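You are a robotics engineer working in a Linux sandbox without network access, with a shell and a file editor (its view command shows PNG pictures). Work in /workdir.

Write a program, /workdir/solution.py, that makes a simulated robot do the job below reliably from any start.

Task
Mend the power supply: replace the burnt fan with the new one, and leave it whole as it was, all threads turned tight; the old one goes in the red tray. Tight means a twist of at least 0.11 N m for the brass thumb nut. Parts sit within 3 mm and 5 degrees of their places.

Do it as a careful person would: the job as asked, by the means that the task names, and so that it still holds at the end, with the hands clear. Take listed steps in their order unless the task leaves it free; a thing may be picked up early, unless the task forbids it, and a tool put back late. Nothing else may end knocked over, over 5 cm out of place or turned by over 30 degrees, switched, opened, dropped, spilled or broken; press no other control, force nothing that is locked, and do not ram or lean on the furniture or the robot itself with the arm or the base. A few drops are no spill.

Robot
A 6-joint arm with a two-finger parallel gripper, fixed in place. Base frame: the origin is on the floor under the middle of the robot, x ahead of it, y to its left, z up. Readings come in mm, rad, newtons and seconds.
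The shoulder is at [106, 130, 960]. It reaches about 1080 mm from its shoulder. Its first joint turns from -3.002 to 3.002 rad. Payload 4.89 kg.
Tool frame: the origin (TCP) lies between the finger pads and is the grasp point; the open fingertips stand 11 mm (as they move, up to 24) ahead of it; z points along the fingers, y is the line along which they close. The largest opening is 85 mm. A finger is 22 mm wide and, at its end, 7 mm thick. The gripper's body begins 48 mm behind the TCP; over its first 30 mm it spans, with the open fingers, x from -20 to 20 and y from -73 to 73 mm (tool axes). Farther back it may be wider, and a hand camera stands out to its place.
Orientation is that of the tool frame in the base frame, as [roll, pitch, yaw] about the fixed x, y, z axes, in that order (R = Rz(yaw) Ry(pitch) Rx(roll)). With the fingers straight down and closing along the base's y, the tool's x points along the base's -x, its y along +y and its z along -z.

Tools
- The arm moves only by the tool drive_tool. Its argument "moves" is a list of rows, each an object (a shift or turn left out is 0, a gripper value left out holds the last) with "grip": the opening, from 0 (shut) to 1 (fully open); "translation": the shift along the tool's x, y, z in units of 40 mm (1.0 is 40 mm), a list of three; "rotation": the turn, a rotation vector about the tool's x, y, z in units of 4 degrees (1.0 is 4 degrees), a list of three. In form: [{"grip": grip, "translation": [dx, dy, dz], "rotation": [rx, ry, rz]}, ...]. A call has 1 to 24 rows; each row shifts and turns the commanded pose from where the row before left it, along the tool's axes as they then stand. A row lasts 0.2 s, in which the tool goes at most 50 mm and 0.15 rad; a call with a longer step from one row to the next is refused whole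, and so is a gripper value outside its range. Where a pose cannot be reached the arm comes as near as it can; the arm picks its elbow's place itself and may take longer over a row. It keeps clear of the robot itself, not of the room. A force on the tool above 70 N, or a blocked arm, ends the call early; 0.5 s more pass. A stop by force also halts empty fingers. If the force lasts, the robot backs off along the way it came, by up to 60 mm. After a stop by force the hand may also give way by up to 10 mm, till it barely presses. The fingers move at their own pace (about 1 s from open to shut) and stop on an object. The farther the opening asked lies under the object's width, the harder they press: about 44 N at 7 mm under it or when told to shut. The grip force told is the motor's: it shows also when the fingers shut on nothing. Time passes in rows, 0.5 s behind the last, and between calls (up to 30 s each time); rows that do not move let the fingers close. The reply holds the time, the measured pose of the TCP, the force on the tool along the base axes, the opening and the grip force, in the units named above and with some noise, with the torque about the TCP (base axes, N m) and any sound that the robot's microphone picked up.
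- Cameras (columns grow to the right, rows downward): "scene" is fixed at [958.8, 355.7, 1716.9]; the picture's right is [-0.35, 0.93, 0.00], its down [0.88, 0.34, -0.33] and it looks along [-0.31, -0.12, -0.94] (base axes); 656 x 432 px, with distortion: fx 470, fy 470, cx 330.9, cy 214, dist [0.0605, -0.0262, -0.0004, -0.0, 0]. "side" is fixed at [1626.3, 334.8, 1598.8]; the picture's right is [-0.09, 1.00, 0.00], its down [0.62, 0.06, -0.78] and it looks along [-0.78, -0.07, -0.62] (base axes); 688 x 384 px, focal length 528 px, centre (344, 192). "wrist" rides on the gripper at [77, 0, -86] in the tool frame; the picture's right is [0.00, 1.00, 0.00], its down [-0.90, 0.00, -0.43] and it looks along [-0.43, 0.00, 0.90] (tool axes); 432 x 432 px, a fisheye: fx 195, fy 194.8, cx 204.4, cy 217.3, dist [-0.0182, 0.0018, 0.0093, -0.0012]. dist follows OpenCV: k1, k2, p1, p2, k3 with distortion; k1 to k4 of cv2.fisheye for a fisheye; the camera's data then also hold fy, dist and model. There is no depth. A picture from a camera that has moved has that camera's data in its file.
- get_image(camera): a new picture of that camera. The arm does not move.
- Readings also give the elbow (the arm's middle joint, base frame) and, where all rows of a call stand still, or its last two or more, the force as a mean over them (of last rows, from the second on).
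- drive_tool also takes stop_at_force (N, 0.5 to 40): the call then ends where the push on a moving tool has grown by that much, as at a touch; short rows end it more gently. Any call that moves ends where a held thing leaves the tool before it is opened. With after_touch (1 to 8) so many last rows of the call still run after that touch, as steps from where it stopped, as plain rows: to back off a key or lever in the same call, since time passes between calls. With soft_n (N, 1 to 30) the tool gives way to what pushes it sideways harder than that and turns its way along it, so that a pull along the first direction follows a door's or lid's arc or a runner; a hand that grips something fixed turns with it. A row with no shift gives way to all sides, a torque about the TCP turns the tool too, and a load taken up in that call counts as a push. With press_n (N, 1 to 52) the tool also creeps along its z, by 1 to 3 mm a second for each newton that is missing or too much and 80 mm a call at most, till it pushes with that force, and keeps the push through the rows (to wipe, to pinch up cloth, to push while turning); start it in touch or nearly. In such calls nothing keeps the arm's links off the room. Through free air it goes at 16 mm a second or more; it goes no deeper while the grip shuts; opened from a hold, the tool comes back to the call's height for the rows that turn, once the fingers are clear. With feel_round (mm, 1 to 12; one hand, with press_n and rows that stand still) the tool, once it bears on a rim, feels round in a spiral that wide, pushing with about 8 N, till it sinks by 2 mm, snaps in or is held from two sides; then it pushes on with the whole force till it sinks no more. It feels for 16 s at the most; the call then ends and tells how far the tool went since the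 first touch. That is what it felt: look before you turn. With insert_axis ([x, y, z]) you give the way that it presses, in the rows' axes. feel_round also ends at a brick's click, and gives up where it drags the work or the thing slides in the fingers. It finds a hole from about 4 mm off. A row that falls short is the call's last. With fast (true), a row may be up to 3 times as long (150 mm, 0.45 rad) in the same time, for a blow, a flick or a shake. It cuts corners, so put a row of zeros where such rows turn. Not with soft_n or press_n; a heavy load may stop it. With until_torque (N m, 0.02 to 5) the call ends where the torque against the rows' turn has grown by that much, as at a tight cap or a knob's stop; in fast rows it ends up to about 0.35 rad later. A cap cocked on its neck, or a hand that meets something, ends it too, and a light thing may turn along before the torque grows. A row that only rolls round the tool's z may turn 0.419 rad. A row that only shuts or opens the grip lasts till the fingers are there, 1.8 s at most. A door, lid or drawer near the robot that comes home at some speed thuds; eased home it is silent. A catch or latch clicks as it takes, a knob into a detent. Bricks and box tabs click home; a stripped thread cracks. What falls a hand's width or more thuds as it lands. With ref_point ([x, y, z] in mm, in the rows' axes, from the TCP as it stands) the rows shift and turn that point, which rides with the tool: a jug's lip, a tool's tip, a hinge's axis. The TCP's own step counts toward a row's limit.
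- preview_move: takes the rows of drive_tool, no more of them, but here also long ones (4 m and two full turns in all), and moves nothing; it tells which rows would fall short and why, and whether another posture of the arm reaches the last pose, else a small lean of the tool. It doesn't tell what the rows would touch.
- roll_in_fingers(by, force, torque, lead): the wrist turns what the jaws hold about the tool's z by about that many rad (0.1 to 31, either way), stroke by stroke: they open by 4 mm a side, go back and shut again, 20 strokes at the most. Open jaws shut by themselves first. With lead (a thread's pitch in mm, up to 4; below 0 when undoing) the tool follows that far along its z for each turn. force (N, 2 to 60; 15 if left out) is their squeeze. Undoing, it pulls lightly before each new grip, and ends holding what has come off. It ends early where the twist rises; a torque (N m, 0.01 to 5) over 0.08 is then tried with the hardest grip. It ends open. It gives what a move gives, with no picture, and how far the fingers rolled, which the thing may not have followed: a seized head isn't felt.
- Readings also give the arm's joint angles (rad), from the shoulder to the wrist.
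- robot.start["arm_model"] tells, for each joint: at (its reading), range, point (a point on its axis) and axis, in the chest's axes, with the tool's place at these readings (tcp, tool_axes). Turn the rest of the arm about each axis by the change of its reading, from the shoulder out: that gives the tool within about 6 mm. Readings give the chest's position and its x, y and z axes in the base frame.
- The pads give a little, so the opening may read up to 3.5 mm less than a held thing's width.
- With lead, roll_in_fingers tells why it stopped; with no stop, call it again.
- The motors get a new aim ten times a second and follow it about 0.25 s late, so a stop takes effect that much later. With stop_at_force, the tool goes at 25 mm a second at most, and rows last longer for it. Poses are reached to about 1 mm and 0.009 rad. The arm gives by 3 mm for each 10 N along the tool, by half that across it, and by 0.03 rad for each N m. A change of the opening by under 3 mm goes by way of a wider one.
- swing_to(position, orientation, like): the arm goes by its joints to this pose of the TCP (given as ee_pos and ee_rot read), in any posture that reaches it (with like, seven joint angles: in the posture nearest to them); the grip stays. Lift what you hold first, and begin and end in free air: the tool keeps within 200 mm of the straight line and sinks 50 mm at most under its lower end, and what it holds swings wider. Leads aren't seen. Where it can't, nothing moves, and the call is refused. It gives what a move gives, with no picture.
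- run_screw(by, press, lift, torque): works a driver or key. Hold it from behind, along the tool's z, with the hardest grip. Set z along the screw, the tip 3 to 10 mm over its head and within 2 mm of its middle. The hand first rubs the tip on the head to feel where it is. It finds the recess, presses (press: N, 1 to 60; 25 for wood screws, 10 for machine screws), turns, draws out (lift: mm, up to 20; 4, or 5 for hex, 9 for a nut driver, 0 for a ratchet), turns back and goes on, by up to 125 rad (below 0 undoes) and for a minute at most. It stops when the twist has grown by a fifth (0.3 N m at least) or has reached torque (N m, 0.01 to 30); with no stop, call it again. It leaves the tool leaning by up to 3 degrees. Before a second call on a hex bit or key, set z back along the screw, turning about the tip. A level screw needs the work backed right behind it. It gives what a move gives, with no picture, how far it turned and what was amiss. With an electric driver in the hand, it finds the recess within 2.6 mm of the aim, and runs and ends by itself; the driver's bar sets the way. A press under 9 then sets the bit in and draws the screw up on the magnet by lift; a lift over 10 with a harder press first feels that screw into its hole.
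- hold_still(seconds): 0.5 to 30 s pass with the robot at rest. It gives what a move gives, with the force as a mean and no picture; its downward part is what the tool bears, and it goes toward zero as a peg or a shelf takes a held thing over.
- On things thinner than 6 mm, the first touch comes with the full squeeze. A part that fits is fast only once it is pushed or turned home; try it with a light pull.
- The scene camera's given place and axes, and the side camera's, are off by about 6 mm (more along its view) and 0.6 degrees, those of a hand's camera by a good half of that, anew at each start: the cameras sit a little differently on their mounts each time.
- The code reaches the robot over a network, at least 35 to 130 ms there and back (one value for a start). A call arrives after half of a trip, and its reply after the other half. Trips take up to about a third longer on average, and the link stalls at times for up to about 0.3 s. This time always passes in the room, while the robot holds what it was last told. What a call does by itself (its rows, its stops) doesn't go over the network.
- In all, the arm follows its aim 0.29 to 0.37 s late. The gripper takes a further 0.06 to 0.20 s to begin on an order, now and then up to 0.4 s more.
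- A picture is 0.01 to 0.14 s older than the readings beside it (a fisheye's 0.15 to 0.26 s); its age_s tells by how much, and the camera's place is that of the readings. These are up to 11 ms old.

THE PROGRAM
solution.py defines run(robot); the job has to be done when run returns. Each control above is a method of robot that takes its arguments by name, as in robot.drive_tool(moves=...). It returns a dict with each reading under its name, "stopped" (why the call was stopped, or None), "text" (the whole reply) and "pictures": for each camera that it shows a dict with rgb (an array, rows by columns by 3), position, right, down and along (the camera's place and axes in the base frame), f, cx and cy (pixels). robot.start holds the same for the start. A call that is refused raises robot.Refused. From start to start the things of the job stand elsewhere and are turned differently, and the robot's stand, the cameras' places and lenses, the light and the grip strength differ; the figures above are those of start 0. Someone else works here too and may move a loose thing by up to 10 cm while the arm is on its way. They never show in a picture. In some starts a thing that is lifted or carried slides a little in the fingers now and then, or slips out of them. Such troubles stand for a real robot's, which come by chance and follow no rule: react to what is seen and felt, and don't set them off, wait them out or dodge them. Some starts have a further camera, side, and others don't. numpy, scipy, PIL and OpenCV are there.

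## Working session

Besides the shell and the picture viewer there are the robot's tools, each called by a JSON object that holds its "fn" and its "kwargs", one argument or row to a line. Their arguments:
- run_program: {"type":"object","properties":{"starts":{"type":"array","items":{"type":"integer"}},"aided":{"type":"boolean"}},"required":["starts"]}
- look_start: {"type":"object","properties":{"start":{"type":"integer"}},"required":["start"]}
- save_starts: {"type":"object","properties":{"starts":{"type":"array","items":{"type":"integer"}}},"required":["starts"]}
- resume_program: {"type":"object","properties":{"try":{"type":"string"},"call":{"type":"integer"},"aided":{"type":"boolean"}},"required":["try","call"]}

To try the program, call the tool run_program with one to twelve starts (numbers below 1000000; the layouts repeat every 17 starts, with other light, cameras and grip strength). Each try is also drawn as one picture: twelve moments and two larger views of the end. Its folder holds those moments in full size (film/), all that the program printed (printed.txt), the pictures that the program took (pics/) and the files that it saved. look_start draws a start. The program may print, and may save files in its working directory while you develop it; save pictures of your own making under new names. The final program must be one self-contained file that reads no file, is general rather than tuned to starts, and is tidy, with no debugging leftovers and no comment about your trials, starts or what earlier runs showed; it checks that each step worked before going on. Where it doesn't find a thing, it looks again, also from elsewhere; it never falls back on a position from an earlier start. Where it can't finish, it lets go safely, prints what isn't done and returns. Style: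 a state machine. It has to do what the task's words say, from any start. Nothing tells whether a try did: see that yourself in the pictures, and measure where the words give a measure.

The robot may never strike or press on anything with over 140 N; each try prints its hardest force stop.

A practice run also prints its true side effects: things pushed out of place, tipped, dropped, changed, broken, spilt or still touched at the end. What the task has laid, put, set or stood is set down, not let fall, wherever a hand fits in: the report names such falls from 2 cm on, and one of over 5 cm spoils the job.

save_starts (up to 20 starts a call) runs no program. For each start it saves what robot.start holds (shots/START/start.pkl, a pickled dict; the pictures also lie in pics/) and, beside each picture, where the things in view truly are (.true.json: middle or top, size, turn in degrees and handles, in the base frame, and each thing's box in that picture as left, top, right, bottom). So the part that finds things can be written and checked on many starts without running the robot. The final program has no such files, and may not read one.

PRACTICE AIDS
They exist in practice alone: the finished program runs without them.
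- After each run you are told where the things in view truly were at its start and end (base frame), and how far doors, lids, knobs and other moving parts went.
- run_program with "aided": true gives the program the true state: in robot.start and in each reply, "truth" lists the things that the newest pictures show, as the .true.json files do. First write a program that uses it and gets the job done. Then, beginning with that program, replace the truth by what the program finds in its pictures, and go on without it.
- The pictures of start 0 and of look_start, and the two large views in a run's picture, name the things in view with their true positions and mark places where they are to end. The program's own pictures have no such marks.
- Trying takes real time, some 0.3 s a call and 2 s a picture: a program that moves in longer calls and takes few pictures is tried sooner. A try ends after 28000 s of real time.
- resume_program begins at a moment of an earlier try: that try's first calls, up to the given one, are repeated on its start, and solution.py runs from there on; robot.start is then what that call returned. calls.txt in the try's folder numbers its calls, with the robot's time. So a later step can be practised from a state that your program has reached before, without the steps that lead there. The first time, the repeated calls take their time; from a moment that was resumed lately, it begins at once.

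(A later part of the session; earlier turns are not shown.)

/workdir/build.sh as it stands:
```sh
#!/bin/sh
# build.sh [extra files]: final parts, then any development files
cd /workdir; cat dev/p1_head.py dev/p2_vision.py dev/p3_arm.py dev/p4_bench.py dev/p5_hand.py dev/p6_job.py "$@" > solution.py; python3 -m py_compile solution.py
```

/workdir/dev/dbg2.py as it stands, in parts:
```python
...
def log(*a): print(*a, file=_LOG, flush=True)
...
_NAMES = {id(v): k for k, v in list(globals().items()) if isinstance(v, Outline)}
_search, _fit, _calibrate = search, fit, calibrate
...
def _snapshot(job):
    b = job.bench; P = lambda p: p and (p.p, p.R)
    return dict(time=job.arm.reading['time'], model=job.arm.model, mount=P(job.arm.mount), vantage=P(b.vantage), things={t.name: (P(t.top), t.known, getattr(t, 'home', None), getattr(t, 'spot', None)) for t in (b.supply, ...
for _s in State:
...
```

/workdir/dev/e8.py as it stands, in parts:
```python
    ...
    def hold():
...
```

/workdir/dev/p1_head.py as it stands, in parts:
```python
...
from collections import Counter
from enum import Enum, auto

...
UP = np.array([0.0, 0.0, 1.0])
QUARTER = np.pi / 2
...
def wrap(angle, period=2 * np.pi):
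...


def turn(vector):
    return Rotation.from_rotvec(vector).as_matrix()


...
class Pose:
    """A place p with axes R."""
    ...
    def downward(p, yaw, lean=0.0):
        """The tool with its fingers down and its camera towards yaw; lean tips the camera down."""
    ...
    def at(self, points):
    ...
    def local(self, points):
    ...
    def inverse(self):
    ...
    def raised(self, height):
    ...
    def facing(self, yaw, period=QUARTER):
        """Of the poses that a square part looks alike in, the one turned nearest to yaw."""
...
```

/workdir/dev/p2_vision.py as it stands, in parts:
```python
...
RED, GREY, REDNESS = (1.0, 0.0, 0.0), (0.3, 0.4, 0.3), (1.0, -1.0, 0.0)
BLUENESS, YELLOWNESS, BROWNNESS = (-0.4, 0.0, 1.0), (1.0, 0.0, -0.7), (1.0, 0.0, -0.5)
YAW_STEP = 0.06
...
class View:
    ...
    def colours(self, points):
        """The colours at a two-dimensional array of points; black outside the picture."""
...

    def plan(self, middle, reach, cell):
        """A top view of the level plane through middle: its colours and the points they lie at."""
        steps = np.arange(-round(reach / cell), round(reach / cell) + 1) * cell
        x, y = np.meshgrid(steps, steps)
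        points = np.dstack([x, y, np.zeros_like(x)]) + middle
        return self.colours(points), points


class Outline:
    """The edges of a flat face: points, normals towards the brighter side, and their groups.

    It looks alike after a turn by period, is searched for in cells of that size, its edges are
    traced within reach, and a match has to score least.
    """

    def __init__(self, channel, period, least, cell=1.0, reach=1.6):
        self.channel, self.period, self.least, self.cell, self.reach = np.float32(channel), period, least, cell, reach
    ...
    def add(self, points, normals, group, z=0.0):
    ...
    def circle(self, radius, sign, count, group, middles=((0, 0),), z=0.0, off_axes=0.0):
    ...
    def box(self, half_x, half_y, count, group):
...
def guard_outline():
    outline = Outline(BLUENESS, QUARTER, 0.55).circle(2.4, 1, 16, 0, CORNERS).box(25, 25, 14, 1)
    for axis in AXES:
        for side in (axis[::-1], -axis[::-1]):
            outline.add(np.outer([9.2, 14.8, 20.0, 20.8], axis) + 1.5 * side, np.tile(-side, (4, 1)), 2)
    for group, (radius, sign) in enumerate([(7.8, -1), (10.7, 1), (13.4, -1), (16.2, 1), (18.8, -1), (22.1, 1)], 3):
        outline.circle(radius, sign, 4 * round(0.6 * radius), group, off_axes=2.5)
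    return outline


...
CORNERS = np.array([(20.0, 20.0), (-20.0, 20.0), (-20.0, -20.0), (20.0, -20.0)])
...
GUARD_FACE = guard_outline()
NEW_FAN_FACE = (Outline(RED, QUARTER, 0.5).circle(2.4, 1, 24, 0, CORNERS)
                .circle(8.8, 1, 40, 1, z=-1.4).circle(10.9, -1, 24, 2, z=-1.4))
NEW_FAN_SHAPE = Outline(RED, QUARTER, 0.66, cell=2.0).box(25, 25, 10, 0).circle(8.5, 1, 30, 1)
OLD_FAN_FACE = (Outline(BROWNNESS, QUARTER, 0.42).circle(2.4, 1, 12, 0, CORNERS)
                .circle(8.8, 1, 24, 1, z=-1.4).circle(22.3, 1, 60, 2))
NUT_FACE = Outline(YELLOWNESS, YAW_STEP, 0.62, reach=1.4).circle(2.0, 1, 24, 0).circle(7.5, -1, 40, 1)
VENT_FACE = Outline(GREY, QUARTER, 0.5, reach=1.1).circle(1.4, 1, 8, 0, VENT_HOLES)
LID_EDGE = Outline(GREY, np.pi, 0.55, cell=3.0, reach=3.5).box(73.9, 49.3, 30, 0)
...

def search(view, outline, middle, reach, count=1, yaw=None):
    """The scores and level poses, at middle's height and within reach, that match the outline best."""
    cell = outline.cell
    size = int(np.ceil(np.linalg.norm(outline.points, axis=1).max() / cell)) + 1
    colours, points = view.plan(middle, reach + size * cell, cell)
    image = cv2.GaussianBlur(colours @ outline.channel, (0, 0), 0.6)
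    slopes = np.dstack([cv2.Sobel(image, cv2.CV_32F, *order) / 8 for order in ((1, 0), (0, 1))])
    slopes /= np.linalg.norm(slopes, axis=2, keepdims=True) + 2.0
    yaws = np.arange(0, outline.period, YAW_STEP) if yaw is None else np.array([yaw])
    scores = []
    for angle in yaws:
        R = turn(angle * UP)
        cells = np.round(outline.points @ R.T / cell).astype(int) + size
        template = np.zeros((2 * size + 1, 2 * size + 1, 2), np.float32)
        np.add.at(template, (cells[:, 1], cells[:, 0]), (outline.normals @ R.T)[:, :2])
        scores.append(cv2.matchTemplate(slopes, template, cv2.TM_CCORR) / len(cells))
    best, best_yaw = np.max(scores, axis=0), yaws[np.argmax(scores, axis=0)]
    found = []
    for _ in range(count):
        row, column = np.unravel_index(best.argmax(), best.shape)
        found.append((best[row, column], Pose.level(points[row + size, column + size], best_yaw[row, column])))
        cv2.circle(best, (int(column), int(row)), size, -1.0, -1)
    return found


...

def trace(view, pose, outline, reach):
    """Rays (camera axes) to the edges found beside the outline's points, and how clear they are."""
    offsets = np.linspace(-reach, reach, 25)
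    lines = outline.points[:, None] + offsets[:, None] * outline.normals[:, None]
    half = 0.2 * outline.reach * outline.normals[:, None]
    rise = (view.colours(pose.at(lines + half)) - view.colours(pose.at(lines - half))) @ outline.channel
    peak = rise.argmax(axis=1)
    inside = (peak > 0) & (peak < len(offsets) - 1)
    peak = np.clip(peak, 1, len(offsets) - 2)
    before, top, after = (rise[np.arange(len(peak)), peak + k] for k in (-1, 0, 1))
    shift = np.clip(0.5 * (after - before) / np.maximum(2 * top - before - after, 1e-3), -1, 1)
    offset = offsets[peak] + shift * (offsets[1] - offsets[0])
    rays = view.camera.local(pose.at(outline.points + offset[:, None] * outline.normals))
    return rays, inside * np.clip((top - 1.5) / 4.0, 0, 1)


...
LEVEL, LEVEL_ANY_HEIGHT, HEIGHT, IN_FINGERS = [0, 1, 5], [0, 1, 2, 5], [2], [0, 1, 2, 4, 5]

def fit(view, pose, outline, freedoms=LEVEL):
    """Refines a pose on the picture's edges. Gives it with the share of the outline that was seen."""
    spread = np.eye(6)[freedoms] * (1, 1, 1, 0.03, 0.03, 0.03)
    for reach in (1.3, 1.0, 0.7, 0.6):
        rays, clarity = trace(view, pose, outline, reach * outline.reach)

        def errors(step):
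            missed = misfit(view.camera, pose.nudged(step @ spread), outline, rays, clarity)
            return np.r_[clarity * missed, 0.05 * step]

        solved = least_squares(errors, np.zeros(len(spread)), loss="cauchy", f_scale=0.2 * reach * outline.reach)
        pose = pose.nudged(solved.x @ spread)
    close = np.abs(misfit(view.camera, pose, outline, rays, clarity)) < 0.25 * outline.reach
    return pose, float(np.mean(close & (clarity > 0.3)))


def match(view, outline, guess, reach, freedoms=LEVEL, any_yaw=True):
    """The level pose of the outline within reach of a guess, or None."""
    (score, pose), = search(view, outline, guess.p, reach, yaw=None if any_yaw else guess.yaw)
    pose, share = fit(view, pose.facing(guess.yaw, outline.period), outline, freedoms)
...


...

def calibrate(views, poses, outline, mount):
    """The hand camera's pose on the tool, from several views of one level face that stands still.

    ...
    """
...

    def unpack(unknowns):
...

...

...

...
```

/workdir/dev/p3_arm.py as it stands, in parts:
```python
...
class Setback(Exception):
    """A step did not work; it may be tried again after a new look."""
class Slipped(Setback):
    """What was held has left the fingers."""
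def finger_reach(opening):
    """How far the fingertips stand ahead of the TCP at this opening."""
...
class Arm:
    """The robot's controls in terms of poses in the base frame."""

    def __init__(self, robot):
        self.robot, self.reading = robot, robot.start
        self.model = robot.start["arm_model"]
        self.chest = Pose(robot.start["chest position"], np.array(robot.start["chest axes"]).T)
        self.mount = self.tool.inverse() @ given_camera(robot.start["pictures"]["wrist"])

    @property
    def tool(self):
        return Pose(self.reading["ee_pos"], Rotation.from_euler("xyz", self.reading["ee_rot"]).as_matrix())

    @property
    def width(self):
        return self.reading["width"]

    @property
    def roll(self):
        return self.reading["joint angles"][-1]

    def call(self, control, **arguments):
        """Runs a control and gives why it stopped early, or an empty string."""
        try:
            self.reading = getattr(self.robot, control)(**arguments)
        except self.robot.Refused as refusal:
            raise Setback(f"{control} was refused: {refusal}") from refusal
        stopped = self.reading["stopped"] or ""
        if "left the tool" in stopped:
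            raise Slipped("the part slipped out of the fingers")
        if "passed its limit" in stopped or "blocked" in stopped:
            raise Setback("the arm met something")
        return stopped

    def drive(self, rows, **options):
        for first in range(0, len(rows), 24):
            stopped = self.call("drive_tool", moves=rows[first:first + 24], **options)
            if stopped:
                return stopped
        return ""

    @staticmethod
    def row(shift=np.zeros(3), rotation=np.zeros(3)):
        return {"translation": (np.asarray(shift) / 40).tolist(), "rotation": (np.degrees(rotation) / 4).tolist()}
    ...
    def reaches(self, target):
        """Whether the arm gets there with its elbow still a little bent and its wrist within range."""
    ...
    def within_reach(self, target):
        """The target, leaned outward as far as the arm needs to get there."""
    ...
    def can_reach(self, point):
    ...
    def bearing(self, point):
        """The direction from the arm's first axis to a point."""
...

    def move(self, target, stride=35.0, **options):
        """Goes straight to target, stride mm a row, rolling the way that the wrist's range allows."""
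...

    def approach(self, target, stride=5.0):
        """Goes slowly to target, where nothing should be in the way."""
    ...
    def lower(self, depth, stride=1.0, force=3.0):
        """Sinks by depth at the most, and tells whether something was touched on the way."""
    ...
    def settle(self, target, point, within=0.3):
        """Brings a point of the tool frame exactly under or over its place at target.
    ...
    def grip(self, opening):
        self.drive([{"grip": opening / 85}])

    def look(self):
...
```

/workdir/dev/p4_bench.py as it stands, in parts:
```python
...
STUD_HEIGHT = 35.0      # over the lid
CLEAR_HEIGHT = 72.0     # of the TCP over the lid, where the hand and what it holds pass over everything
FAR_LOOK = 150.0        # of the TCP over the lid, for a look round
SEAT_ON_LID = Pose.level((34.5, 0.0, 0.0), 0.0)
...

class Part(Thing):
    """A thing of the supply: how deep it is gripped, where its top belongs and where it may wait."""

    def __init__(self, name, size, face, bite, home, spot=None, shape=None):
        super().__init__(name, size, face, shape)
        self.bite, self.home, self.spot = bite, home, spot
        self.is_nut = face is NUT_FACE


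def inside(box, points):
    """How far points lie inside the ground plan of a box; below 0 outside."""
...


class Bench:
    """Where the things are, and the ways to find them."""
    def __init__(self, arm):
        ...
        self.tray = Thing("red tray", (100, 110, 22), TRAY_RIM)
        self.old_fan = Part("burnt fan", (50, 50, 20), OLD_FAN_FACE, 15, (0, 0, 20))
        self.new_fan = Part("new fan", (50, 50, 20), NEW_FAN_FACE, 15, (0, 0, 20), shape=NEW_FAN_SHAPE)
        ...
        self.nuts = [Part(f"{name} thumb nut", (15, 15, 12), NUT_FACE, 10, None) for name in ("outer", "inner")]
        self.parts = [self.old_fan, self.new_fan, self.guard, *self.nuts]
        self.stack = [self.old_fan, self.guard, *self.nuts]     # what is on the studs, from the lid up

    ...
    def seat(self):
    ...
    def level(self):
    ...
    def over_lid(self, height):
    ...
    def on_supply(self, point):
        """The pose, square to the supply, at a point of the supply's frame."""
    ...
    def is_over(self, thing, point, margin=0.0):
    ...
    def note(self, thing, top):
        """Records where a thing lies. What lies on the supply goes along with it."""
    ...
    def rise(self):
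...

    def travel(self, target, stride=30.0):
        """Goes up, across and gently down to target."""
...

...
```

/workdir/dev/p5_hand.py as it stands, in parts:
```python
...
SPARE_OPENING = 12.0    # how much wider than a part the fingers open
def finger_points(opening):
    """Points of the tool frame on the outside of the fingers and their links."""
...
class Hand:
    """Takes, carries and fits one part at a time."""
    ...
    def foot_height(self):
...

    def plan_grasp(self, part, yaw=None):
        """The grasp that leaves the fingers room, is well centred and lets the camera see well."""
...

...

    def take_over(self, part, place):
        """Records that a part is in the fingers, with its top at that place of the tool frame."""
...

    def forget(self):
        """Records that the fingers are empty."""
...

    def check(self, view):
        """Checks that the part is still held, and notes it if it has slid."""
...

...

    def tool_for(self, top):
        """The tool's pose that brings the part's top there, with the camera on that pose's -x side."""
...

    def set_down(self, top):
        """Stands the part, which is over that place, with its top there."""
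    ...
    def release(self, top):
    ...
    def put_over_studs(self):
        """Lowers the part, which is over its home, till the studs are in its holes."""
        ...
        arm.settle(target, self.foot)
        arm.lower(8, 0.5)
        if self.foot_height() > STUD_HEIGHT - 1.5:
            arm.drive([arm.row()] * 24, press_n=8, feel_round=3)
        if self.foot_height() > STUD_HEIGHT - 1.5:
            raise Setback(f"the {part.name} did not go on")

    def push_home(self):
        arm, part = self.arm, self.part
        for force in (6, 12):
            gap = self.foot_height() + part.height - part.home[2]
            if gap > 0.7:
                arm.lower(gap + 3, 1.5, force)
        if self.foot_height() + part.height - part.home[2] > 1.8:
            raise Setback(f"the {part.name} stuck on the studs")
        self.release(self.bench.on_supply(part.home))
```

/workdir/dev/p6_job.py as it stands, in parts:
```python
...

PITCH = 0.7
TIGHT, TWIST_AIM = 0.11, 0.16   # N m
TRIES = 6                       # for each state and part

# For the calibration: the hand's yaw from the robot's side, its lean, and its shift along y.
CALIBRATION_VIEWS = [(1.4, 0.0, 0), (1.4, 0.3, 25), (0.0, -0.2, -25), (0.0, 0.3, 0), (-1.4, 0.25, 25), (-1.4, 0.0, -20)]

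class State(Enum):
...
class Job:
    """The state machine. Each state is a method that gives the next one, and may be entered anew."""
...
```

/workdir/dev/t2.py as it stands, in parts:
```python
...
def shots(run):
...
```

View /workdir/v/a.png

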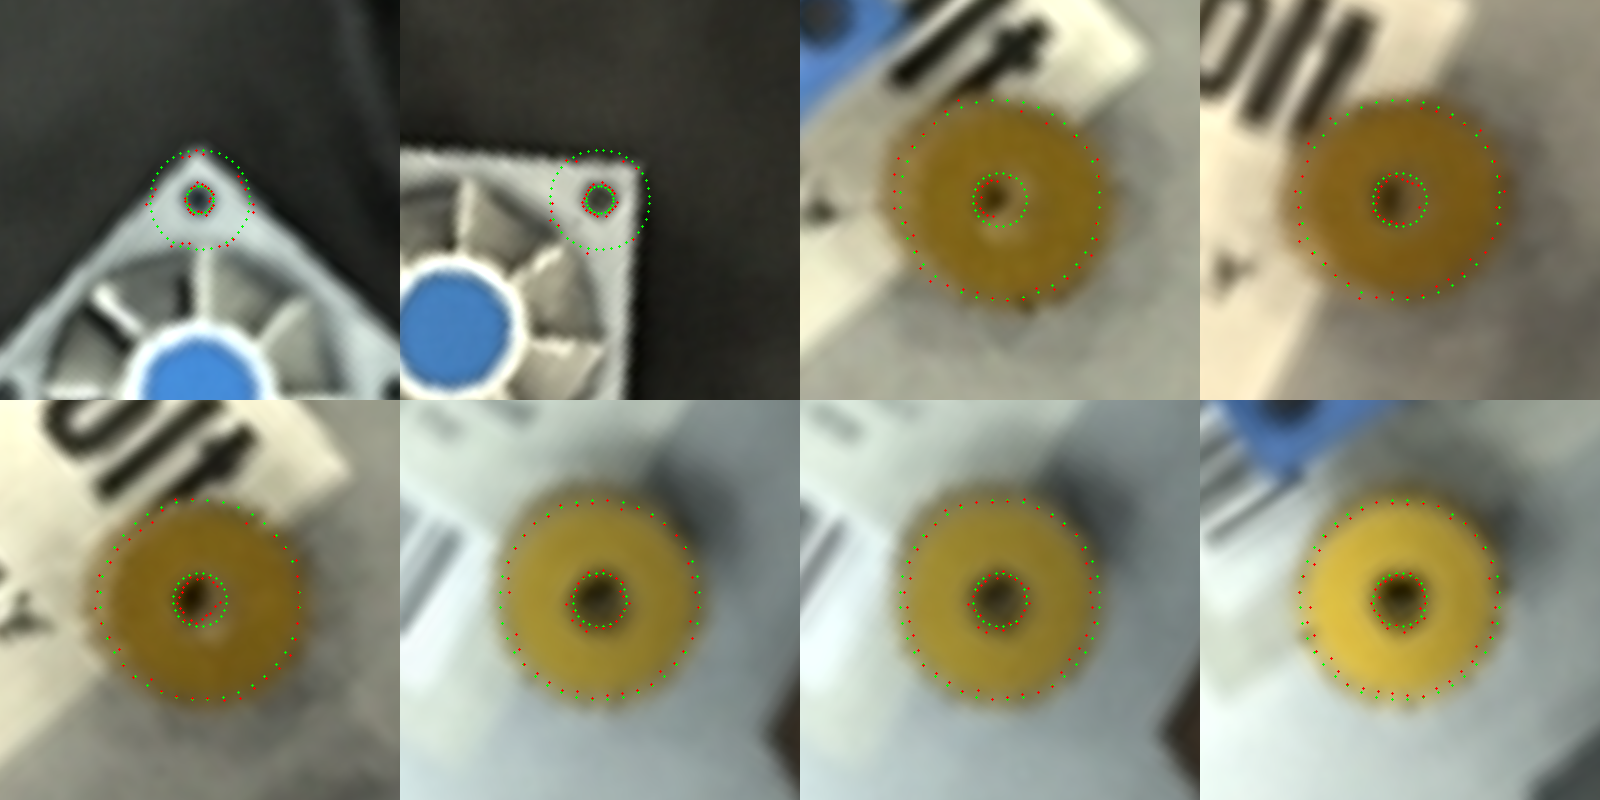

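```bash
cd /workdir && mkdir -p dev/old && cp dev/p*.py dev/old/ && python3 - <<'E'
import re
def sub(path, old, new, count=1):
    s=open(path).read()
    assert old in s, (path, old[:60])
    open(path,'w').write(s.replace(old,new,count))
def between(path, start, end, new):
    s=open(path).read()
    i=s.index(start); j=s.index(end,i) if end else len(s)
    open(path,'w').write(s[:i]+new+s[j:])

p='dev/p1_head.py'
sub(p,'''def turn(vector):''','''def gap(a, b):
    """The distance between two poses, seen from above."""
    return np.linalg.norm((a.p - b.p)[:2])


def turn(vector):''')

p='dev/p2_vision.py'
between(p,'    def plan(self','class Outline','''    def plan(self, pose, reach, cell):
        """A top view of a pose's x-y plane."""
        steps = np.arange(-round(reach / cell), round(reach / cell) + 1) * cell
        x, y = np.meshgrid(steps, steps)
        return self.colours(pose.at(np.dstack([x, y, np.zeros_like(x)])))

    def tint(self, pose, reach):
        """The ratio of blue to red round a pose."""
        red, _, blue = self.plan(pose, reach, 1.0).mean(axis=(0, 1))
        return blue / (red + 1.0)


''')
between(p,'def search(','def trace(','''def search(view, outline, guess, reach, count=1, any_yaw=True):
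    """The scores and poses, in the plane of a guess and within reach of it, that match the outline best."""
    cell = outline.cell
    size, half = int(np.ceil(np.linalg.norm(outline.points, axis=1).max() / cell)) + 1, round(reach / cell)
    image = cv2.GaussianBlur(view.plan(guess, (half + size) * cell, cell) @ outline.channel, (0, 0), 0.6)
    slopes = np.dstack([cv2.Sobel(image, cv2.CV_32F, *order) / 8 for order in ((1, 0), (0, 1))])
    slopes /= np.linalg.norm(slopes, axis=2, keepdims=True) + 2.0
    turns = round(outline.period / YAW_STEP) if any_yaw else 1
    yaws = (np.arange(turns) - turns // 2) * outline.period / turns
    scores = []
    for yaw in yaws:
        R = turn(yaw * UP)
        cells = np.round(outline.points @ R.T / cell).astype(int) + size
        template = np.zeros((2 * size + 1, 2 * size + 1, 2), np.float32)
        np.add.at(template, (cells[:, 1], cells[:, 0]), (outline.normals @ R.T)[:, :2])
        scores.append(cv2.matchTemplate(slopes, template, cv2.TM_CCORR) / len(cells))
    best, best_yaw = np.max(scores, axis=0), yaws[np.argmax(scores, axis=0)]
    best[np.hypot(*np.ogrid[-half:half + 1, -half:half + 1]) > half + 0.5] = -1.0
    found = []
    for _ in range(count):
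        row, column = np.unravel_index(best.argmax(), best.shape)
        place = (column - half) * cell, (row - half) * cell, 0.0
        found.append((best[row, column], guess @ Pose.level(place, best_yaw[row, column])))
        cv2.circle(best, (int(column), int(row)), size, -1.0, -1)
    return found


def best_first(found):
    return sorted(found, key=lambda hit: -hit[0])


''')
between(p,'def match(','def calibrate(','''def match(view, outline, guess, reach, freedoms=LEVEL, heights=(0.0,), any_yaw=True, accept=lambda pose: True):
    """The pose of the outline within reach of a guess, at one of these heights over it, or None."""
    found = [hit for height in heights for hit in search(view, outline, guess.raised(height), reach, 2, any_yaw)]
    for score, pose in best_first(found):
        if score > outline.least and accept(pose):
            pose, share = fit(view, pose, outline, freedoms)
            return pose if share > 0.3 else None
    return None


''')
sub(p,'Outline(BLUENESS, QUARTER, 0.55)','Outline(BLUENESS, QUARTER, 0.42)')
sub(p,'NEW_FAN_FACE = (Outline(RED, QUARTER, 0.5)','NEW_FAN_FACE = (Outline(RED, QUARTER, 0.4)')
sub(p,'Outline(BROWNNESS, QUARTER, 0.42)','Outline(BROWNNESS, QUARTER, 0.38)')
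sub(p,'Outline(GREY, QUARTER, 0.5, reach=1.1)','Outline(GREY, QUARTER, 0.4, reach=1.1)')
sub(p,'Outline(YELLOWNESS, YAW_STEP, 0.62,','Outline(YELLOWNESS, YAW_STEP, 0.55,')

p='dev/p3_arm.py'
sub(p,'''["pictures"]["wrist"])

    @property''','''["pictures"]["wrist"])
        self.calibrated = False

    @property''')
sub(p,'''[{"grip": opening / 85}]''','''[{"grip": min(opening / 85, 1.0)}]''')
s=open(p).read().rstrip('\n')+'\n'; open(p,'w').write(s)

p='dev/p4_bench.py'
sub(p,'CLEAR_HEIGHT = 72.0 ','CLEAR_HEIGHT = 80.0 ')
between(p,'class Part(','def inside','''class Part(Thing):
    """A thing of the supply: its range of tints, how deep it is gripped, where its top belongs and may wait."""

    def __init__(self, name, size, face, tints, bite, home=None, spot=None, shape=None):
        super().__init__(name, size, face, shape)
        self.tints, self.bite, self.home, self.spot = tints, bite, home, spot
        self.is_nut = face is NUT_FACE


''')
between(p,'        self.old_fan = Part','        self.parts =','''        self.old_fan = Part("burnt fan", (50, 50, 20), OLD_FAN_FACE, (0, 1.3), 15, (0, 0, 20))
        self.new_fan = Part("new fan", (50, 50, 20), NEW_FAN_FACE, (1.3, np.inf), 15, (0, 0, 20), shape=NEW_FAN_SHAPE)
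        self.guard = Part("fan guard", (50, 50, 8), GUARD_FACE, (0, np.inf), 6.5, (0, 0, 28), (-83, 0, 8))
        self.nuts = [Part(f"{name} thumb nut", (15, 15, 12), NUT_FACE, (0, 0.75), 10) for name in ("outer", "inner")]
''')
between(p,'    def travel(',None,'''    def travel(self, target):
        """Goes up, across and gently down to target."""
        self.rise()
        height = max(self.over_lid(CLEAR_HEIGHT), target.p[2], min(self.arm.tool.p[2], self.over_lid(FAR_LOOK)))
        self.arm.move(self.arm.within_reach(Pose((*target.p[:2], height), target.R)))
        if height > target.p[2] + 2:
            self.arm.approach(target)

    def good_yaw(self, point):
        """The hand's yaw for work at a point: with the camera towards the label, or towards the robot."""
        return np.pi + (self.seat.yaw if self.is_over(self.supply, point) else self.arm.bearing(point))

    def look_down(self, point, height=CLEAR_HEIGHT, aside=0.0):
        """Looks at a point from straight above if the arm reaches so far; what is held does not hide it then."""
        arm = self.arm
        yaw = arm.bearing(point) + np.pi + aside if aside else self.good_yaw(point)
        tool_above = Pose.downward((*point[:2], self.over_lid(height)), yaw)
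        camera_above = tool_above @ Pose.level((-arm.mount.p[0], 0, 0), 0.0)
        self.travel(camera_above if arm.reaches(camera_above) else arm.within_reach(tool_above))
        return arm.look()

    def overview(self, aside=0.0):
        """The scene camera's view, with the arm out of the way, and the point in its middle."""
        swung = Pose.level((0, 0, 0), aside / 3) @ self.vantage
        if np.linalg.norm(swung.p - self.arm.tool.p) > 10:
            self.travel(swung)
        view = self.arm.overview()
        along = view.camera.R[:, 2]
        return view, view.camera.p + along * (self.level - view.camera.p[2]) / along[2]

    # ---- finding

    def supports(self, thing):
        """The boxes that a thing may have come to lie on."""
        bench = (Pose.level((0, 0, self.level), 0.0), np.inf, np.inf)
        return [bench] + [box for box in self.boxes(thing) if thing in self.parts and min(box[1:]) > 20]

    def may_be(self, view, thing, top):
        """Whether a match has the thing's tint, and is not in line with another part of its kind."""
        if thing not in self.parts:
            return True
        ray = top.p - view.camera.p
        for other in self.parts:
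            if other is not thing and other.known and other.is_nut == thing.is_nut:
                if np.linalg.norm(top.p + ray * (other.top.p[2] - top.p[2]) / ray[2] - other.top.p) < 9:
                    return False
        return thing.tints[0] < view.tint(top, 4) < thing.tints[1]

    def sightings(self, thing, view, middle, reach=700):
        """The poses in a wide view at which a thing may lie, the likeliest first."""
        found, supports = [], self.supports(thing)
        for support in supports:
            height = support[0].p[2]
            guess = Pose.level((*middle[:2], height + thing.height), thing.top.yaw if thing.top else 0.0)
            for score, top in search(view, thing.shape, guess, reach, 4):
                under = max(box[0].p[2] for box in supports if inside(box, top.p) > 0)
                if score > thing.shape.least and under == height and self.may_be(view, thing, top):
                    found.append((score, top))
        return [top for _, top in best_first(found) if self.arm.can_reach(top.p)][:2]

    def guesses(self, thing, aside):
        """Where it is known to lie, then what is seen round there, then round what the scene camera shows."""
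        def seen_round(rough):
            return self.sightings(thing, self.look_down(rough.p, FAR_LOOK, aside), rough.p, 200)

        if thing.known:
            yield thing.top
        if thing.top:
            yield from seen_round(thing.top)
        for top in self.sightings(thing, *self.overview(aside)):
            yield from seen_round(top)

    def find(self, thing):
        """Looks at a thing from above, and for it if it is not there. Gives the view that showed it."""
        for aside in (0.0, 1.2, -1.2):
            for guess in self.guesses(thing, aside):
                view = self.look_down(guess.p, FAR_LOOK if thing is self.supply else CLEAR_HEIGHT, aside)
                if self.recognise(view, thing, guess, 30):
                    return view
        raise Setback(f"the {thing.name} was not found")

    def recognise(self, view, thing, guess, reach):
        freedoms = LEVEL if self.arm.calibrated else LEVEL_ANY_HEIGHT
        top = match(view, thing.face, guess, reach, freedoms, accept=lambda pose: self.may_be(view, thing, pose))
        if top:
            self.note(thing, top)
        return bool(top)

    def locate_seat(self):
        """Measures the seat by what lies on it. Gives the view, or None if that is not as it should be."""
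        squares = [part for part in self.stack if not part.is_nut]
        face, height = (squares[-1].face, squares[-1].home[2]) if squares else (VENT_FACE, 0.0)
        for attempt, aside in enumerate((0.0, 0.0, 1.0, -1.0)):
            if attempt == 1:
                self.find(self.supply)
            view = self.look_down(self.seat.p, aside=aside)
            top = match(view, face, self.seat.raised(height), 40)
            if top and gap(top, self.seat) < 13 and abs(wrap(top.yaw - self.seat.yaw)) < 0.15:
                self.note(self.supply, top.raised(-height) @ SEAT_ON_LID.inverse())
                return view
        return None

    def locate_stack(self):
        if not self.locate_seat():
            raise Setback("the fan seat does not look as it should")
        for part in self.stack:
            self.note(part, self.on_supply(part.home))
''')
sub('dev/p3_arm.py','def move(self, target, stride=35.0','def move(self, target, stride=25.0')

p='dev/p5_hand.py'
between(p,'    def plan_grasp(','    def take_over','''    def plan_grasp(self, part):
        """The grasp that leaves the fingers room, is well centred and needs little roll of the wrist."""
        top, liked = part.top, self.bench.good_yaw(part.top.p)
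        boxes = [box for box in self.bench.boxes(part) if box[0].p[2] > top.p[2] - part.height + 1]
        fingers = finger_points(part.width + SPARE_OPENING)
        options = []
        for yaw in liked + np.arange(24) * np.pi / 12 if part.is_nut else top.yaw + np.arange(4) * QUARTER:
            for offset in (0, 3, -3, 6, -6):
                grasp = Pose.downward(top.p + (finger_reach(part.width) - part.bite) * UP, yaw)
                grasp.p += offset * grasp.R[:, 0]
                points = grasp.at(fingers)
                room = min([3.0] + [np.maximum(-inside(box, points), points[:, 2] - box[0].p[2]).min() for box in boxes])
                if room > 0:
                    options.append((4 * room - abs(offset) - abs(wrap(yaw - liked)), grasp))
        for _, grasp in best_first(options):
            if self.arm.reaches(grasp):
                return grasp
        raise Setback(f"the fingers have no room at the {part.name}")

    def grasp(self, part):
        """Looks where a part lies and shuts the fingers on it."""
        arm, bench = self.arm, self.bench
        if part in bench.stack:
            bench.locate_stack()
        else:
            bench.find(part)
        grasp = self.plan_grasp(part)
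        arm.grip(part.width + SPARE_OPENING)
        bench.travel(grasp.raised(3))
        arm.move(grasp)
        arm.settle(grasp, 15 * UP, 0.3 if part.is_nut else 0.8)
        arm.grip(0)
        if abs(arm.width - part.width) > 2.5:
            arm.grip(part.width + SPARE_OPENING)
            raise Setback(f"the fingers did not get the {part.name}")
        self.take_over(part, arm.tool.local(part.top.p))

''')
between(p,'    def check(','    def tool_for','''    def check(self):
        """Checks that the part is still held, and notes it if it has slid. Gives the view."""
        part, view = self.part, self.arm.look()
        if self.arm.width < part.width - 4:
            raise Slipped(f"the {part.name} is no longer in the fingers")
        reach, freedoms = (0, HEIGHT) if part.is_nut else (12, IN_FINGERS)
        top = match(view, part.face, view.tool @ self.hold, reach, freedoms, np.arange(-part.bite, 6), any_yaw=False)
        if top and np.linalg.norm(view.tool.local(top.p) - self.hold.p) > 1.0:
            self.hold = view.tool.inverse() @ top
        return view

    def lift(self):
        self.bench.rise()
        self.check()

    def carry_over(self, top):
        """Carries the part over the place where its top is to be. Gives the view from there."""
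        target = Pose.downward(top.p, top.yaw + np.pi)
        target.p -= target.R @ self.hold.p
        target.p[2] = self.bench.over_lid(CLEAR_HEIGHT)
        self.bench.travel(self.arm.within_reach(target))
        return self.check()

''')
between(p,'        arm.lower(8, 0.5)','    def push_home','''        arm.lower(8, 0.5)
        if self.is_on_stud_tops():
            arm.lower(5, 0.5, force=6)
        if self.is_on_stud_tops():
            arm.drive([arm.row()] * 24, press_n=8, feel_round=3)
        if self.is_on_stud_tops():
            raise Setback(f"the {part.name} did not go on")

    def is_on_stud_tops(self):
        return self.foot_height() > STUD_HEIGHT - 1.8

''')
between(p,'    def push_home',None,'''    def push_home(self):
        """Slides the part down the studs and lets go."""
        arm, part = self.arm, self.part
        for force in (6, 12):
            touched = arm.lower(self.foot_height() + part.height - part.home[2] + 4, 1.5, force)
            over_home = self.foot_height() + part.height - part.home[2]
            if over_home < 0.7:
                break
        if over_home > 1.8 or not touched:
            raise Setback(f"the {part.name} did not come home")
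        self.release(self.bench.on_supply(part.home))

    def try_nut(self, aim):
        """Turns the nut between the open fingers on in small steps. Gives the mean twist of the last ones.

        The hand bears down meanwhile, so that the light supply does not turn along.
        """
        arm, twists = self.arm, [0.0] * 3
        if arm.roll > 1.2:
            arm.drive([arm.row(rotation=-0.3 * UP)] * 5)
        arm.grip(0)
        if arm.width > 12:
            arm.shift(-3 * UP, 1.0)
            while np.mean(twists[-3:]) < aim and len(twists) < 25:
                arm.drive([arm.row(rotation=0.05 * UP)])
                twists.append(arm.reading["wrist_torque"][2])
            arm.shift(3 * UP, 1.0)
        arm.grip(15 + SPARE_OPENING)
        return np.mean(twists[-3:])
''')

p='dev/p6_job.py'
between(p,'PITCH = 0.7','# For the calibration','''PITCH = 0.7
FEWEST_TURNS = 3.5                      # a nut that stops sooner is not run down
SNUG, TWIST_AIM, TIGHT = 0.12, 0.17, 0.135   # N m: for running down, for the last turn, and the least that passes
TRIES = 10                              # for each state and part

''')
between(p,'    def __init__(self, robot):',None,'''    def __init__(self, robot):
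        self.arm = Arm(robot)
        self.bench = Bench(self.arm)
        self.hand = Hand(self.arm, self.bench)
        self.goal = [self.bench.new_fan, self.bench.guard, *self.bench.nuts]
        self.part = None            # the one being worked on
        self.parked = set()
        self.discarded = False
        self.turns = Counter()      # of each nut since it was put on
        self.twists = {}            # what the tight nuts have borne
        self.setbacks = Counter()
        self.regrip = False         # whether RECOVER puts down what is held

    def run(self):
        state = State.SURVEY
        while state is not State.DONE:
            try:
                state = getattr(self, state.name.lower())()
            except (Setback, ValueError) as setback:
                state = self.after(state, setback)

    def after(self, state, setback, then=State.RECOVER):
        """Counts a setback and gives the next state."""
        print(f"{state.name}: {setback}")
        if isinstance(setback, Slipped):
            self.hand.forget()
        if state is State.GIVE_UP:
            return State.DONE
        self.setbacks[state, self.part] += 1
        self.regrip = state is State.FIT and self.setbacks[state, self.part] % 2 == 0
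        return then if self.setbacks[state, self.part] < TRIES else State.GIVE_UP

    def survey(self):
        """Finds the supply, which end of it has the blue guard, and roughly the other things."""
        bench = self.bench
        view, middle = bench.overview()
        for thing in (bench.supply, bench.new_fan, bench.tray):
            for top in bench.sightings(thing, view, middle)[:1]:
                bench.note(thing, top)
        view = bench.find(bench.supply)
        ends = [bench.supply.top, bench.supply.top @ Pose.level((0, 0, 0), np.pi)]
        tints = [view.tint((end @ SEAT_ON_LID).raised(bench.guard.home[2]), 20) for end in ends]
        if max(tints) < 1.25 * min(tints):
            raise Setback("no fan guard was seen on the supply")
        bench.note(bench.supply, ends[np.argmax(tints)])
        return State.CALIBRATE

    def calibrate(self):
        """Measures how the hand camera sits, the supply's height, and which corners have the studs."""
        arm, bench = self.arm, self.bench
        guard, views, poses = bench.on_supply(bench.guard.home), [], []
        for aside, lean, shift in CALIBRATION_VIEWS:
            target = Pose.downward(guard.p, arm.bearing(guard.p) + np.pi + aside, lean)
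            arm.move(arm.within_reach(target @ Pose.level((0, shift, -60), 0.0)))
            view = arm.look()
            pose = match(view, GUARD_FACE, guard, 20, LEVEL_ANY_HEIGHT, range(-15, 16, 3))
            if pose:
                views.append(view)
                poses.append(pose)
        if len(views) < len(CALIBRATION_VIEWS) - 1:
            raise Setback("the fan guard was seen too seldom")
        mount, guard, miss = calibrate(views, poses, GUARD_FACE, arm.mount)
        if miss > 0.42:
            raise Setback("the views of the fan guard do not agree")
        arm.mount = mount
        bench.note(bench.supply, guard.raised(-bench.guard.home[2]) @ SEAT_ON_LID.inverse())
        for thing in (bench.new_fan, bench.tray):
            if thing.top:
                thing.top.p[2] = bench.level + thing.height
        view = bench.look_down(bench.seat.p)
        scores = [search(view, NUT_FACE, bench.on_supply((*corner, 40)), 2)[0][0] for corner in CORNERS]
        side = 1 if scores[0] + scores[2] > scores[1] + scores[3] else -1
        for nut, end in zip(bench.nuts, (1, -1)):
            nut.home, nut.spot = (20 * end, 20 * end * side, 40), (-44, 22 * end * side, 12)
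        arm.calibrated = True
        return State.CHOOSE

    def choose(self):
        """Takes the supply apart from the top down, then builds it up again."""
        bench, steps = self.bench, []
        if not self.arm.calibrated:
            return State.SURVEY
        for part in reversed(self.goal[1:]):
            if part not in self.parked:
                steps.append((State.UNSCREW if part.is_nut and part in bench.stack else State.PARK, part))
        if not self.discarded:
            steps.append((State.DISCARD, bench.old_fan))
        for part in self.goal:
            if part not in bench.stack:
                steps.append((State.FIT, part))
            elif part.is_nut and part not in self.twists:
                steps.append((State.TIGHTEN, part))
        state, self.part = steps[0] if steps else (State.INSPECT, None)
        return state

    # ---- taking apart

    def unscrew(self):
        """Undoes a nut; ends with it in the fingers."""
        nut = self.part
        self.hand.grasp(nut)
        place = self.hand.hold.p
        self.hand.forget()
        stopped = self.roll_nut(-3.0, force=45) or self.run_nut(-1)
        if "come off" not in stopped:
            raise Setback(f"the {nut.name} did not come off")
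        self.bench.stack.remove(nut)
        self.hand.take_over(nut, place)
        self.hand.lift()
        return State.CHOOSE

    def roll_nut(self, by, **options):
        """Rolls the nut between the fingers along its thread. Gives why that stopped early."""
        bench, nut = self.bench, self.part
        stopped = self.arm.call("roll_in_fingers", by=by, lead=PITCH * np.sign(by), **options)
        if "nothing" in stopped:
            bench.find(nut)
            if gap(nut.top, bench.on_supply(nut.home)) > 5:
                bench.stack.remove(nut)
            raise Setback(f"the fingers lost the {nut.name}")
        self.turns[nut] += self.arm.reading["fingers rolled"] / (2 * np.pi)
        return stopped

    def run_nut(self, way, **options):
        """Rolls the nut down (1) or up (-1) till that stops. Gives why."""
        for _ in range(4):
            stopped = self.roll_nut(31.0 * way, **options)
            if stopped:
                return stopped
        raise Setback(f"the {self.part.name} turns without end")

    def take(self, part):
        """Gets a part into the fingers and lifts it clear."""
        if self.hand.part is not part:
            self.hand.grasp(part)
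            if part in self.bench.stack:
                self.bench.stack.remove(part)
            self.hand.lift()

    def put_aside(self):
        """Stands the held part on its spot on the lid, or back where it was taken from."""
        hand, bench = self.hand, self.bench
        if hand.part.spot:
            bench.locate_stack()
            top = bench.on_supply(hand.part.spot)
        else:
            top = hand.origin.facing(bench.good_yaw(hand.origin.p) + np.pi)
        hand.carry_over(top)
        hand.set_down(top)

    def park(self):
        """Stands a nut or the guard on the lid, to wait there."""
        bench, part = self.bench, self.part
        self.take(part)
        self.put_aside()
        bench.find(part)
        if gap(part.top, bench.on_supply(part.spot)) > 5:
            raise Setback(f"the {part.name} does not stand where it was put")
        self.parked.add(part)
        return State.CHOOSE

    def discard(self):
        """Lays the burnt fan in the red tray."""
        bench, hand = self.bench, self.hand
        bench.find(bench.tray)
        self.take(bench.old_fan)
        if not bench.recognise(hand.carry_over(self.place_in_tray()), bench.tray, bench.tray.top, 110):
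            raise Setback("the red tray has been moved")
        if gap(self.arm.tool, bench.tray.top) > 10:
            hand.carry_over(self.place_in_tray())
        hand.set_down(self.place_in_tray())
        self.check_tray()
        return State.CHOOSE

    def place_in_tray(self):
        tray = self.bench.tray.top
        return tray.raised(2.0).facing(self.arm.bearing(tray.p))

    def check_tray(self):
        bench = self.bench
        view = bench.find(bench.tray)
        self.discarded = bench.old_fan.known = bench.recognise(view, bench.old_fan, self.place_in_tray(), 25)
        if not self.discarded:
            raise Setback("the burnt fan is not in the red tray")

    # ---- building up

    def fit(self):
        """Puts the new fan, the guard or a nut on the studs."""
        hand, bench, part = self.hand, self.bench, self.part
        self.take(part)
        if part.is_nut and abs(hand.hold.p[0]) > 1.2:
            self.put_aside()
            raise Setback(f"the {part.name} was held off its middle")
        bench.locate_stack()
        hand.carry_over(bench.on_supply(part.home))
        hand.put_over_studs()
        if part.is_nut:
            bench.stack.append(part)
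            self.turns[part] = 0.0
            return State.TIGHTEN
        hand.push_home()
        bench.stack.append(part)
        if not bench.locate_seat():
            bench.stack.remove(part)
            raise Setback(f"the {part.name} does not sit on its place")
        return State.CHOOSE

    def tighten(self):
        """Runs a nut down and tries it with the hardest grip."""
        nut = self.part
        if self.hand.part is not nut:
            self.hand.grasp(nut)
        self.hand.forget()
        self.run_nut(1, torque=SNUG)
        twist = self.hand.try_nut(TWIST_AIM)
        if twist < TIGHT:
            raise Setback(f"the {nut.name} bore only {twist:.2f} N m")
        if self.turns[nut] < FEWEST_TURNS:
            return self.after(State.TIGHTEN, f"the {nut.name} jammed before it was down", State.UNSCREW)
        self.twists[nut] = twist
        return State.CHOOSE

    def inspect(self):
        """Looks over the finished work, and takes the hand away."""
        self.check_tray()
        self.bench.locate_stack()
        self.withdraw()
        print("Done; the nuts bore " + " and ".join(f"{twist:.2f}" for twist in self.twists.values()) + " N m.")
        return State.DONE

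    # ---- after a setback

    def withdraw(self):
        self.bench.rise()
        self.arm.shift((FAR_LOOK - CLEAR_HEIGHT) * UP, 20)

    def recover(self):
        """Gets the hand clear. What is held stays in it, but is put down for a new grip every other time."""
        if self.hand.part:
            self.hand.lift()
            if self.regrip:
                self.put_aside()
        else:
            self.arm.grip(max(self.arm.width, 15 + SPARE_OPENING))
            self.bench.rise()
        return State.CHOOSE

    def give_up(self):
        """Says what is not done, sets down what is held, and takes the hand away."""
        bench, hand = self.bench, self.hand
        missing = [] if self.discarded else ["the burnt fan is not in the red tray"]
        missing += [f"the {part.name} is not fitted" for part in self.goal if part not in bench.stack]
        missing += [f"the {nut.name} is not known to be tight" for nut in bench.nuts if nut not in self.twists]
        print("Not done: " + "; ".join(missing or ["the last check"]) + ".")
        if hand.part and hand.part is not bench.old_fan:
            with suppress(Setback):
                self.put_aside()
        if hand.part:
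            self.arm.lower(self.arm.tool.p[2] - bench.level, 2.0)
        self.arm.grip(max(self.arm.width, hand.part.width if hand.part else 15) + SPARE_OPENING)
        self.withdraw()
        return State.DONE


def run(robot):
    Job(robot).run()
''')
sub('dev/p1_head.py','from enum import','from contextlib import suppress\nfrom enum import')

p='dev/dbg2.py'
between(p,'def search(view','def fit(','''def search(view, outline, guess, reach, count=1, any_yaw=True):
    r = _search(view, outline, guess, reach, count, any_yaw)
    if _QUIET[0]: _QUIET[1].extend(r)
    else: log('    search', _NAMES[id(outline)], reach, [(round(float(a), 2), p.p.round(0).tolist()) for a, p in r])
    return r
_QUIET = [False, []]; _match = match
def match(view, outline, guess, reach, *a, **k):
    _QUIET[:] = True, []
    try: r = _match(view, outline, guess, reach, *a, **k)
    finally: _QUIET[0] = False
    log('    match', _NAMES[id(outline)], reach, [(round(float(a), 2), p.p.round(0).tolist()) for a, p in best_first(_QUIET[1])[:2]], 'OK' if r else 'NONE', 'tint %.2f' % view.tint(best_first(_QUIET[1])[0][1], 4))
    return r
''')
sub(p,"discarded=job.discarded,","discarded=job.discarded, parked=[p.name for p in job.parked], twists={k.name: v for k, v in job.twists.items()}, turns={k.name: v for k, v in job.turns.items()},")
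E
./build.sh dev/dbg2.py && grep -n "fingers rolled\|keys" -r runs/011_start0/printed.txt runs/004_start0/printed.txt dev/e*.py | head -5; awk 'length>120' solution.py | head
```

```text
runs/004_start0/printed.txt:2:   >> mean force: [-0.04, 0.09, -0.13] | fingers rolled: -12.566 | strokes: 5 ['stopped', 'text', 'mean force', 'fingers rolled', 'strokes', 'truth', 'pictures']
runs/004_start0/printed.txt:6:   >> mean force: [-0.08, 0.01, -0.11] | fingers rolled: -12.566 | strokes: 5 ['stopped', 'text', 'mean force', 'fingers rolled', 'strokes', 'truth', 'pictures']
runs/004_start0/printed.txt:10:   >> fingers rolled: -6.632 | strokes: 3 | stopped: it has come off its thread and is still held ['stopped', 'text', 'fingers rolled', 'strokes', 'truth', 'pictures']
dev/e1.py:12:    r = a.shot(); print(r.keys(), r['text'])
                room = min([3.0] + [np.maximum(-inside(box, points), points[:, 2] - box[0].p[2]).min() for box in boxes])
        log('  .', r['time'], control[:5], len(arguments.get('moves', [])), {k: v for k, v in arguments.items() if k != 'moves'}, r['ee_pos'], r['ee_rot'], 'F', r['ft_force'], 'Tz', r['wrist_torque'][2], 'w', r['width'], r['grasp_force'], 'j7', r['joint angles'][-1], (r['stopped'] or '').split('; the comm')[0][:200], ' | '.join(l for l in r['text'].split('\n') if not l.startswith(('time', 'ee_', 'ft_', 'wrist_t', 'width', 'grasp_f', 'joint', 'elbow', 'chest', 'stopped', 'mean force'))))
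    log('  # shot', _N[0], [(t['name'][:5], t['centre'], t['yaw'], t['tilt']) for t in self.truth if 'centre' in t and any(n in t['name'] for n in ('fan', 'thumb', 'power sup'))]); _N[0] += 1
    pickle.dump((self.reading['time'], rep['pictures']['wrist'], (tool.p, tool.R), (self.mount.p, self.mount.R), self.truth, self.width), open('shots.pkl', 'ab'))
    log('    match', _NAMES[id(outline)], reach, [(round(float(a), 2), p.p.round(0).tolist()) for a, p in best_first(_QUIET[1])[:2]], 'OK' if r else 'NONE', 'tint %.2f' % view.tint(best_first(_QUIET[1])[0][1], 4))
    log('    fit', _NAMES[id(outline)], freedoms, p.p, round(np.degrees(p.yaw), 1), 'tilt', round(np.degrees(p.tilt), 1), 'share', round(q, 2), 'tool', view.tool.local(p.p) if view.tool else ''); return p, q
    log('CALIB', len(views), mount.local(r[0].p), np.degrees(turn_between(mount.R, r[0].R)), r[1].p, round(r[2], 3)); return r
            log('SETBACK', name, self.part and self.part.name, self.arm.reading['time'], repr(e), [l.name for l in traceback.extract_tb(e.__traceback__)][1:]); raise
    return dict(time=job.arm.reading['time'], model=job.arm.model, mount=P(job.arm.mount), vantage=P(b.vantage), things={t.name: (P(t.top), t.known, getattr(t, 'home', None), getattr(t, 'spot', None)) for t in (b.supply, b.tray, *b.parts)}, stack=[p.name for p in b.stack], part=job.part and job.part.name, discarded=job.discarded, parked=[p.name for p in job.parked], twists={k.name: v for k, v in job.twists.items()}, turns={k.name: v for k, v in job.turns.items()}, held=job.hand.part and job.hand.part.name, hold=P(job.hand.hold), origin=P(job.hand.origin))
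```

```bash
cd /workdir && python3 - <<'E'
p='dev/p6_job.py'; s=open(p).read()
s=s.replace('''        twist = self.hand.try_nut(TWIST_AIM)
''','''        twist = self.hand.try_nut(TWIST_AIM)
        self.bench.locate_stack()
''')
open(p,'w').write(s)
p='dev/p5_hand.py'; s=open(p).read()
s=s.replace('''                room = min([3.0] + [np.maximum(-inside(box, points), points[:, 2] - box[0].p[2]).min() for box in boxes])
''','''                rooms = [np.maximum(-inside(box, points), points[:, 2] - box[0].p[2]).min() for box in boxes]
                room = min(rooms + [3.0])
''')
open(p,'w').write(s)
E
./build.sh dev/dbg2.py; cat > dev/t24.py <<'E'
exec(open('dev/t2.py').read())
import glob,sys
P={'bra':(NUT_FACE,10,6,14),'blu':(GUARD_FACE,6.5,4,14.3),'bur':(OLD_FAN_FACE,15,10,5.8),'new':(NEW_FAN_FACE,15,10,5.8)}
for run in ('013_start7','013_start14','013_start16','013_start8'):
    S=shots(run); out=[]
    for k,v in enumerate(S):
        if 12<v.w<18 or 47<v.w<52:
            c=[(np.linalg.norm(v.tool.local(t['centre'])[:2]),t) for t in v.truth if 'centre' in t and any(n in t['name'] for n in('fan','thumb')) and -5<v.tool.local(t['centre'])[2]<36]
            if not c: continue
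            dd,t=min(c,key=lambda a:a[0]); n=t['name'][:3]; face,bite,h,z=P[n]
            t0=time.time()
            top=match(v,face,v.tool@Pose.downward((0,0,z),0),*((0,HEIGHT) if n=='bra' else (12,IN_FINGERS)),np.arange(-bite,6),any_yaw=False)
            out.append(f"{n}{k}:{v.tool.local(t['centre'])[2]-h:.0f}/"+(str(v.tool.local(top.p).round(1))+f'{np.degrees((v.tool.inverse()@top).tilt):.0f}' if top else 'NONE'))
    print(run,' '.join(out),round(time.time()-t0,2))
S=shots('013_start15'); g=Pose.level((620.7,592.2,823.4),np.radians(-6)); t0=time.time()
ps=[match(v,GUARD_FACE,g,20,LEVEL_ANY_HEIGHT,range(-15,16,3)) for v in S[2:8]]; print([p and p.p for p in ps],time.time()-t0)
m=S[2].tool.inverse()@S[2].camera; r=calibrate(S[2:8],ps,GUARD_FACE,m); print(m.local(r[0].p),r[1].p,r[2])
E
python3 dev/t24.py
```

```text
013_start7 bra10:17/[-0.  -0.  14.4]0 bra11:16/[-0.  -0.  14.1]0 bra14:16/[ 0.  -0.  14.3]0 bra15:15/[-0.   0.  13.3]0 blu18:15/[-0.1  0.2 14.3]0 blu19:15/[-0.   0.3 13.9]1 bur23:6/[0.1 0.2 5.5]0 bur24:6/[0.3 0.3 5.3]0 new29:6/[0.3 0.2 5.3]0 new30:17/[ 1.   0.2 16.4]2 new31:17/[ 1.   0.2 16.4]2 new32:17/[ 1.   0.2 16.5]2 new36:7/[0.7 0.2 6.5]1 new37:6/[0.9 0.2 6.3]1 new38:7/[0.9 0.2 6.2]1 new39:7/[1.  0.2 6.2]1 new40:12/[ 1.3  0.3 11.2]2 new44:6/[0.5 0.3 4.9]0 new45:6/[0.5 0.2 4.9]0 new46:6/[0.4 0.2 4.9]0 new47:6/[0.5 0.2 4.9]0 new48:15/[ 0.9  0.3 13.6]2 new56:7/[-0.   0.2  6.4]0 new57:7/[0.2 0.1 6.2]0 new58:11/[ 0.2  0.2 11.3]1 new59:11/[ 0.2  0.2 11.3]1 0.06
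013_start14 bra10:16/[-0.  -0.  15.3]0 bra11:15/[-0.   0.  15.2]0 bra14:15/[ 0.  -0.  14.4]0 bra15:15/[ 0.   0.  14.3]0 blu18:15/[-0.6  0.  14.5]1 blu19:15/[-0.6  0.1 14. ]0 bur23:6/[-0.2  0.   5.7]0 bur24:6/[-0.4  0.1  6. ]0 new29:5/[0.6 0.2 4.9]1 new30:5/[0.7 0.1 4.8]0 blu35:15/[-0.6  0.1 14.8]0 blu36:15/[-0.7  0.  15.1]0 bra53:14/[ 0.   0.  13.2]0 bra54:15/[ 0.  -0.  13.2]0 0.02
013_start16 bra10:15/[ 0.   0.  14.3]0 bra11:15/[-0.  -0.  14.3]0 bra14:15/[ 0.  -0.  15.4]0 bra15:16/[ 0.  -0.  15.6]0 blu18:14/[ 0.1  0.2 14.7]1 blu19:15/[-0.6  0.2 15.1]0 bur23:6/[-0.8  0.1  5.8]0 bur24:6/[-0.9  0.2  5.9]0 new29:6/[-0.7  0.2  5.4]0 new30:6/[-0.8  0.2  5.5]0 blu35:14/[ 0.5  0.2 14.5]0 blu36:14/[ 0.7  0.1 14.6]1 bra41:15/[-0.  -0.  14.3]0 bra42:15/[-0.  -0.  14.2]0 bra47:15/[ 0.  -0.  13.7]0 bra48:15/[-0.  -0.  13.8]0 0.02
013_start8 bra10:15/[-0.   0.  14.6]0 bra11:16/[ 0.   0.  14.5]0 bra14:16/[-0.   0.  16.3]0 bra15:17/[-0.   0.  16.3]0 blu18:14/[-0.2 -0.  15.1]1 blu19:15/[-0.3 -0.1 14.7]0 bur23:6/[-0.5  0.1  6.2]0 bur24:6/[-0.5  0.1  6.3]0 new29:6/[-0.5  0.1  5.5]0 new30:6/[-0.7  0.1  5.6]0 blu35:14/[-0.1 -0.  13.9]1 blu36:14/[-0.   0.  14.1]0 bra41:14/[ 0.  -0.  13.5]0 bra42:14/[-0.   0.  13.4]0 bra47:13/[ 0. -0. 14.]0 bra48:13/[-0.  -0.  13.6]0 bra51:16/[-0.  -0.  15.6]0 bra52:16/[-0.  -0.  15.6]0 bra57:14/[ 0.  -0.  14.1]0 bra58:15/[ 0. -0. 14.]0 0.02
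[array([618.33, 593.73, 833.49]), array([619.63, 592.52, 831.95]), array([616.76, 589.97, 834.36]), array([613.78, 587.11, 832.72]), array([608.23, 591.96, 832.71]), array([609.76, 590.95, 833.93])] 2.63458251953125
[ 3.64 -1.67  8.14] [613.93 593.05 825.49] 0.23933432697461357
```

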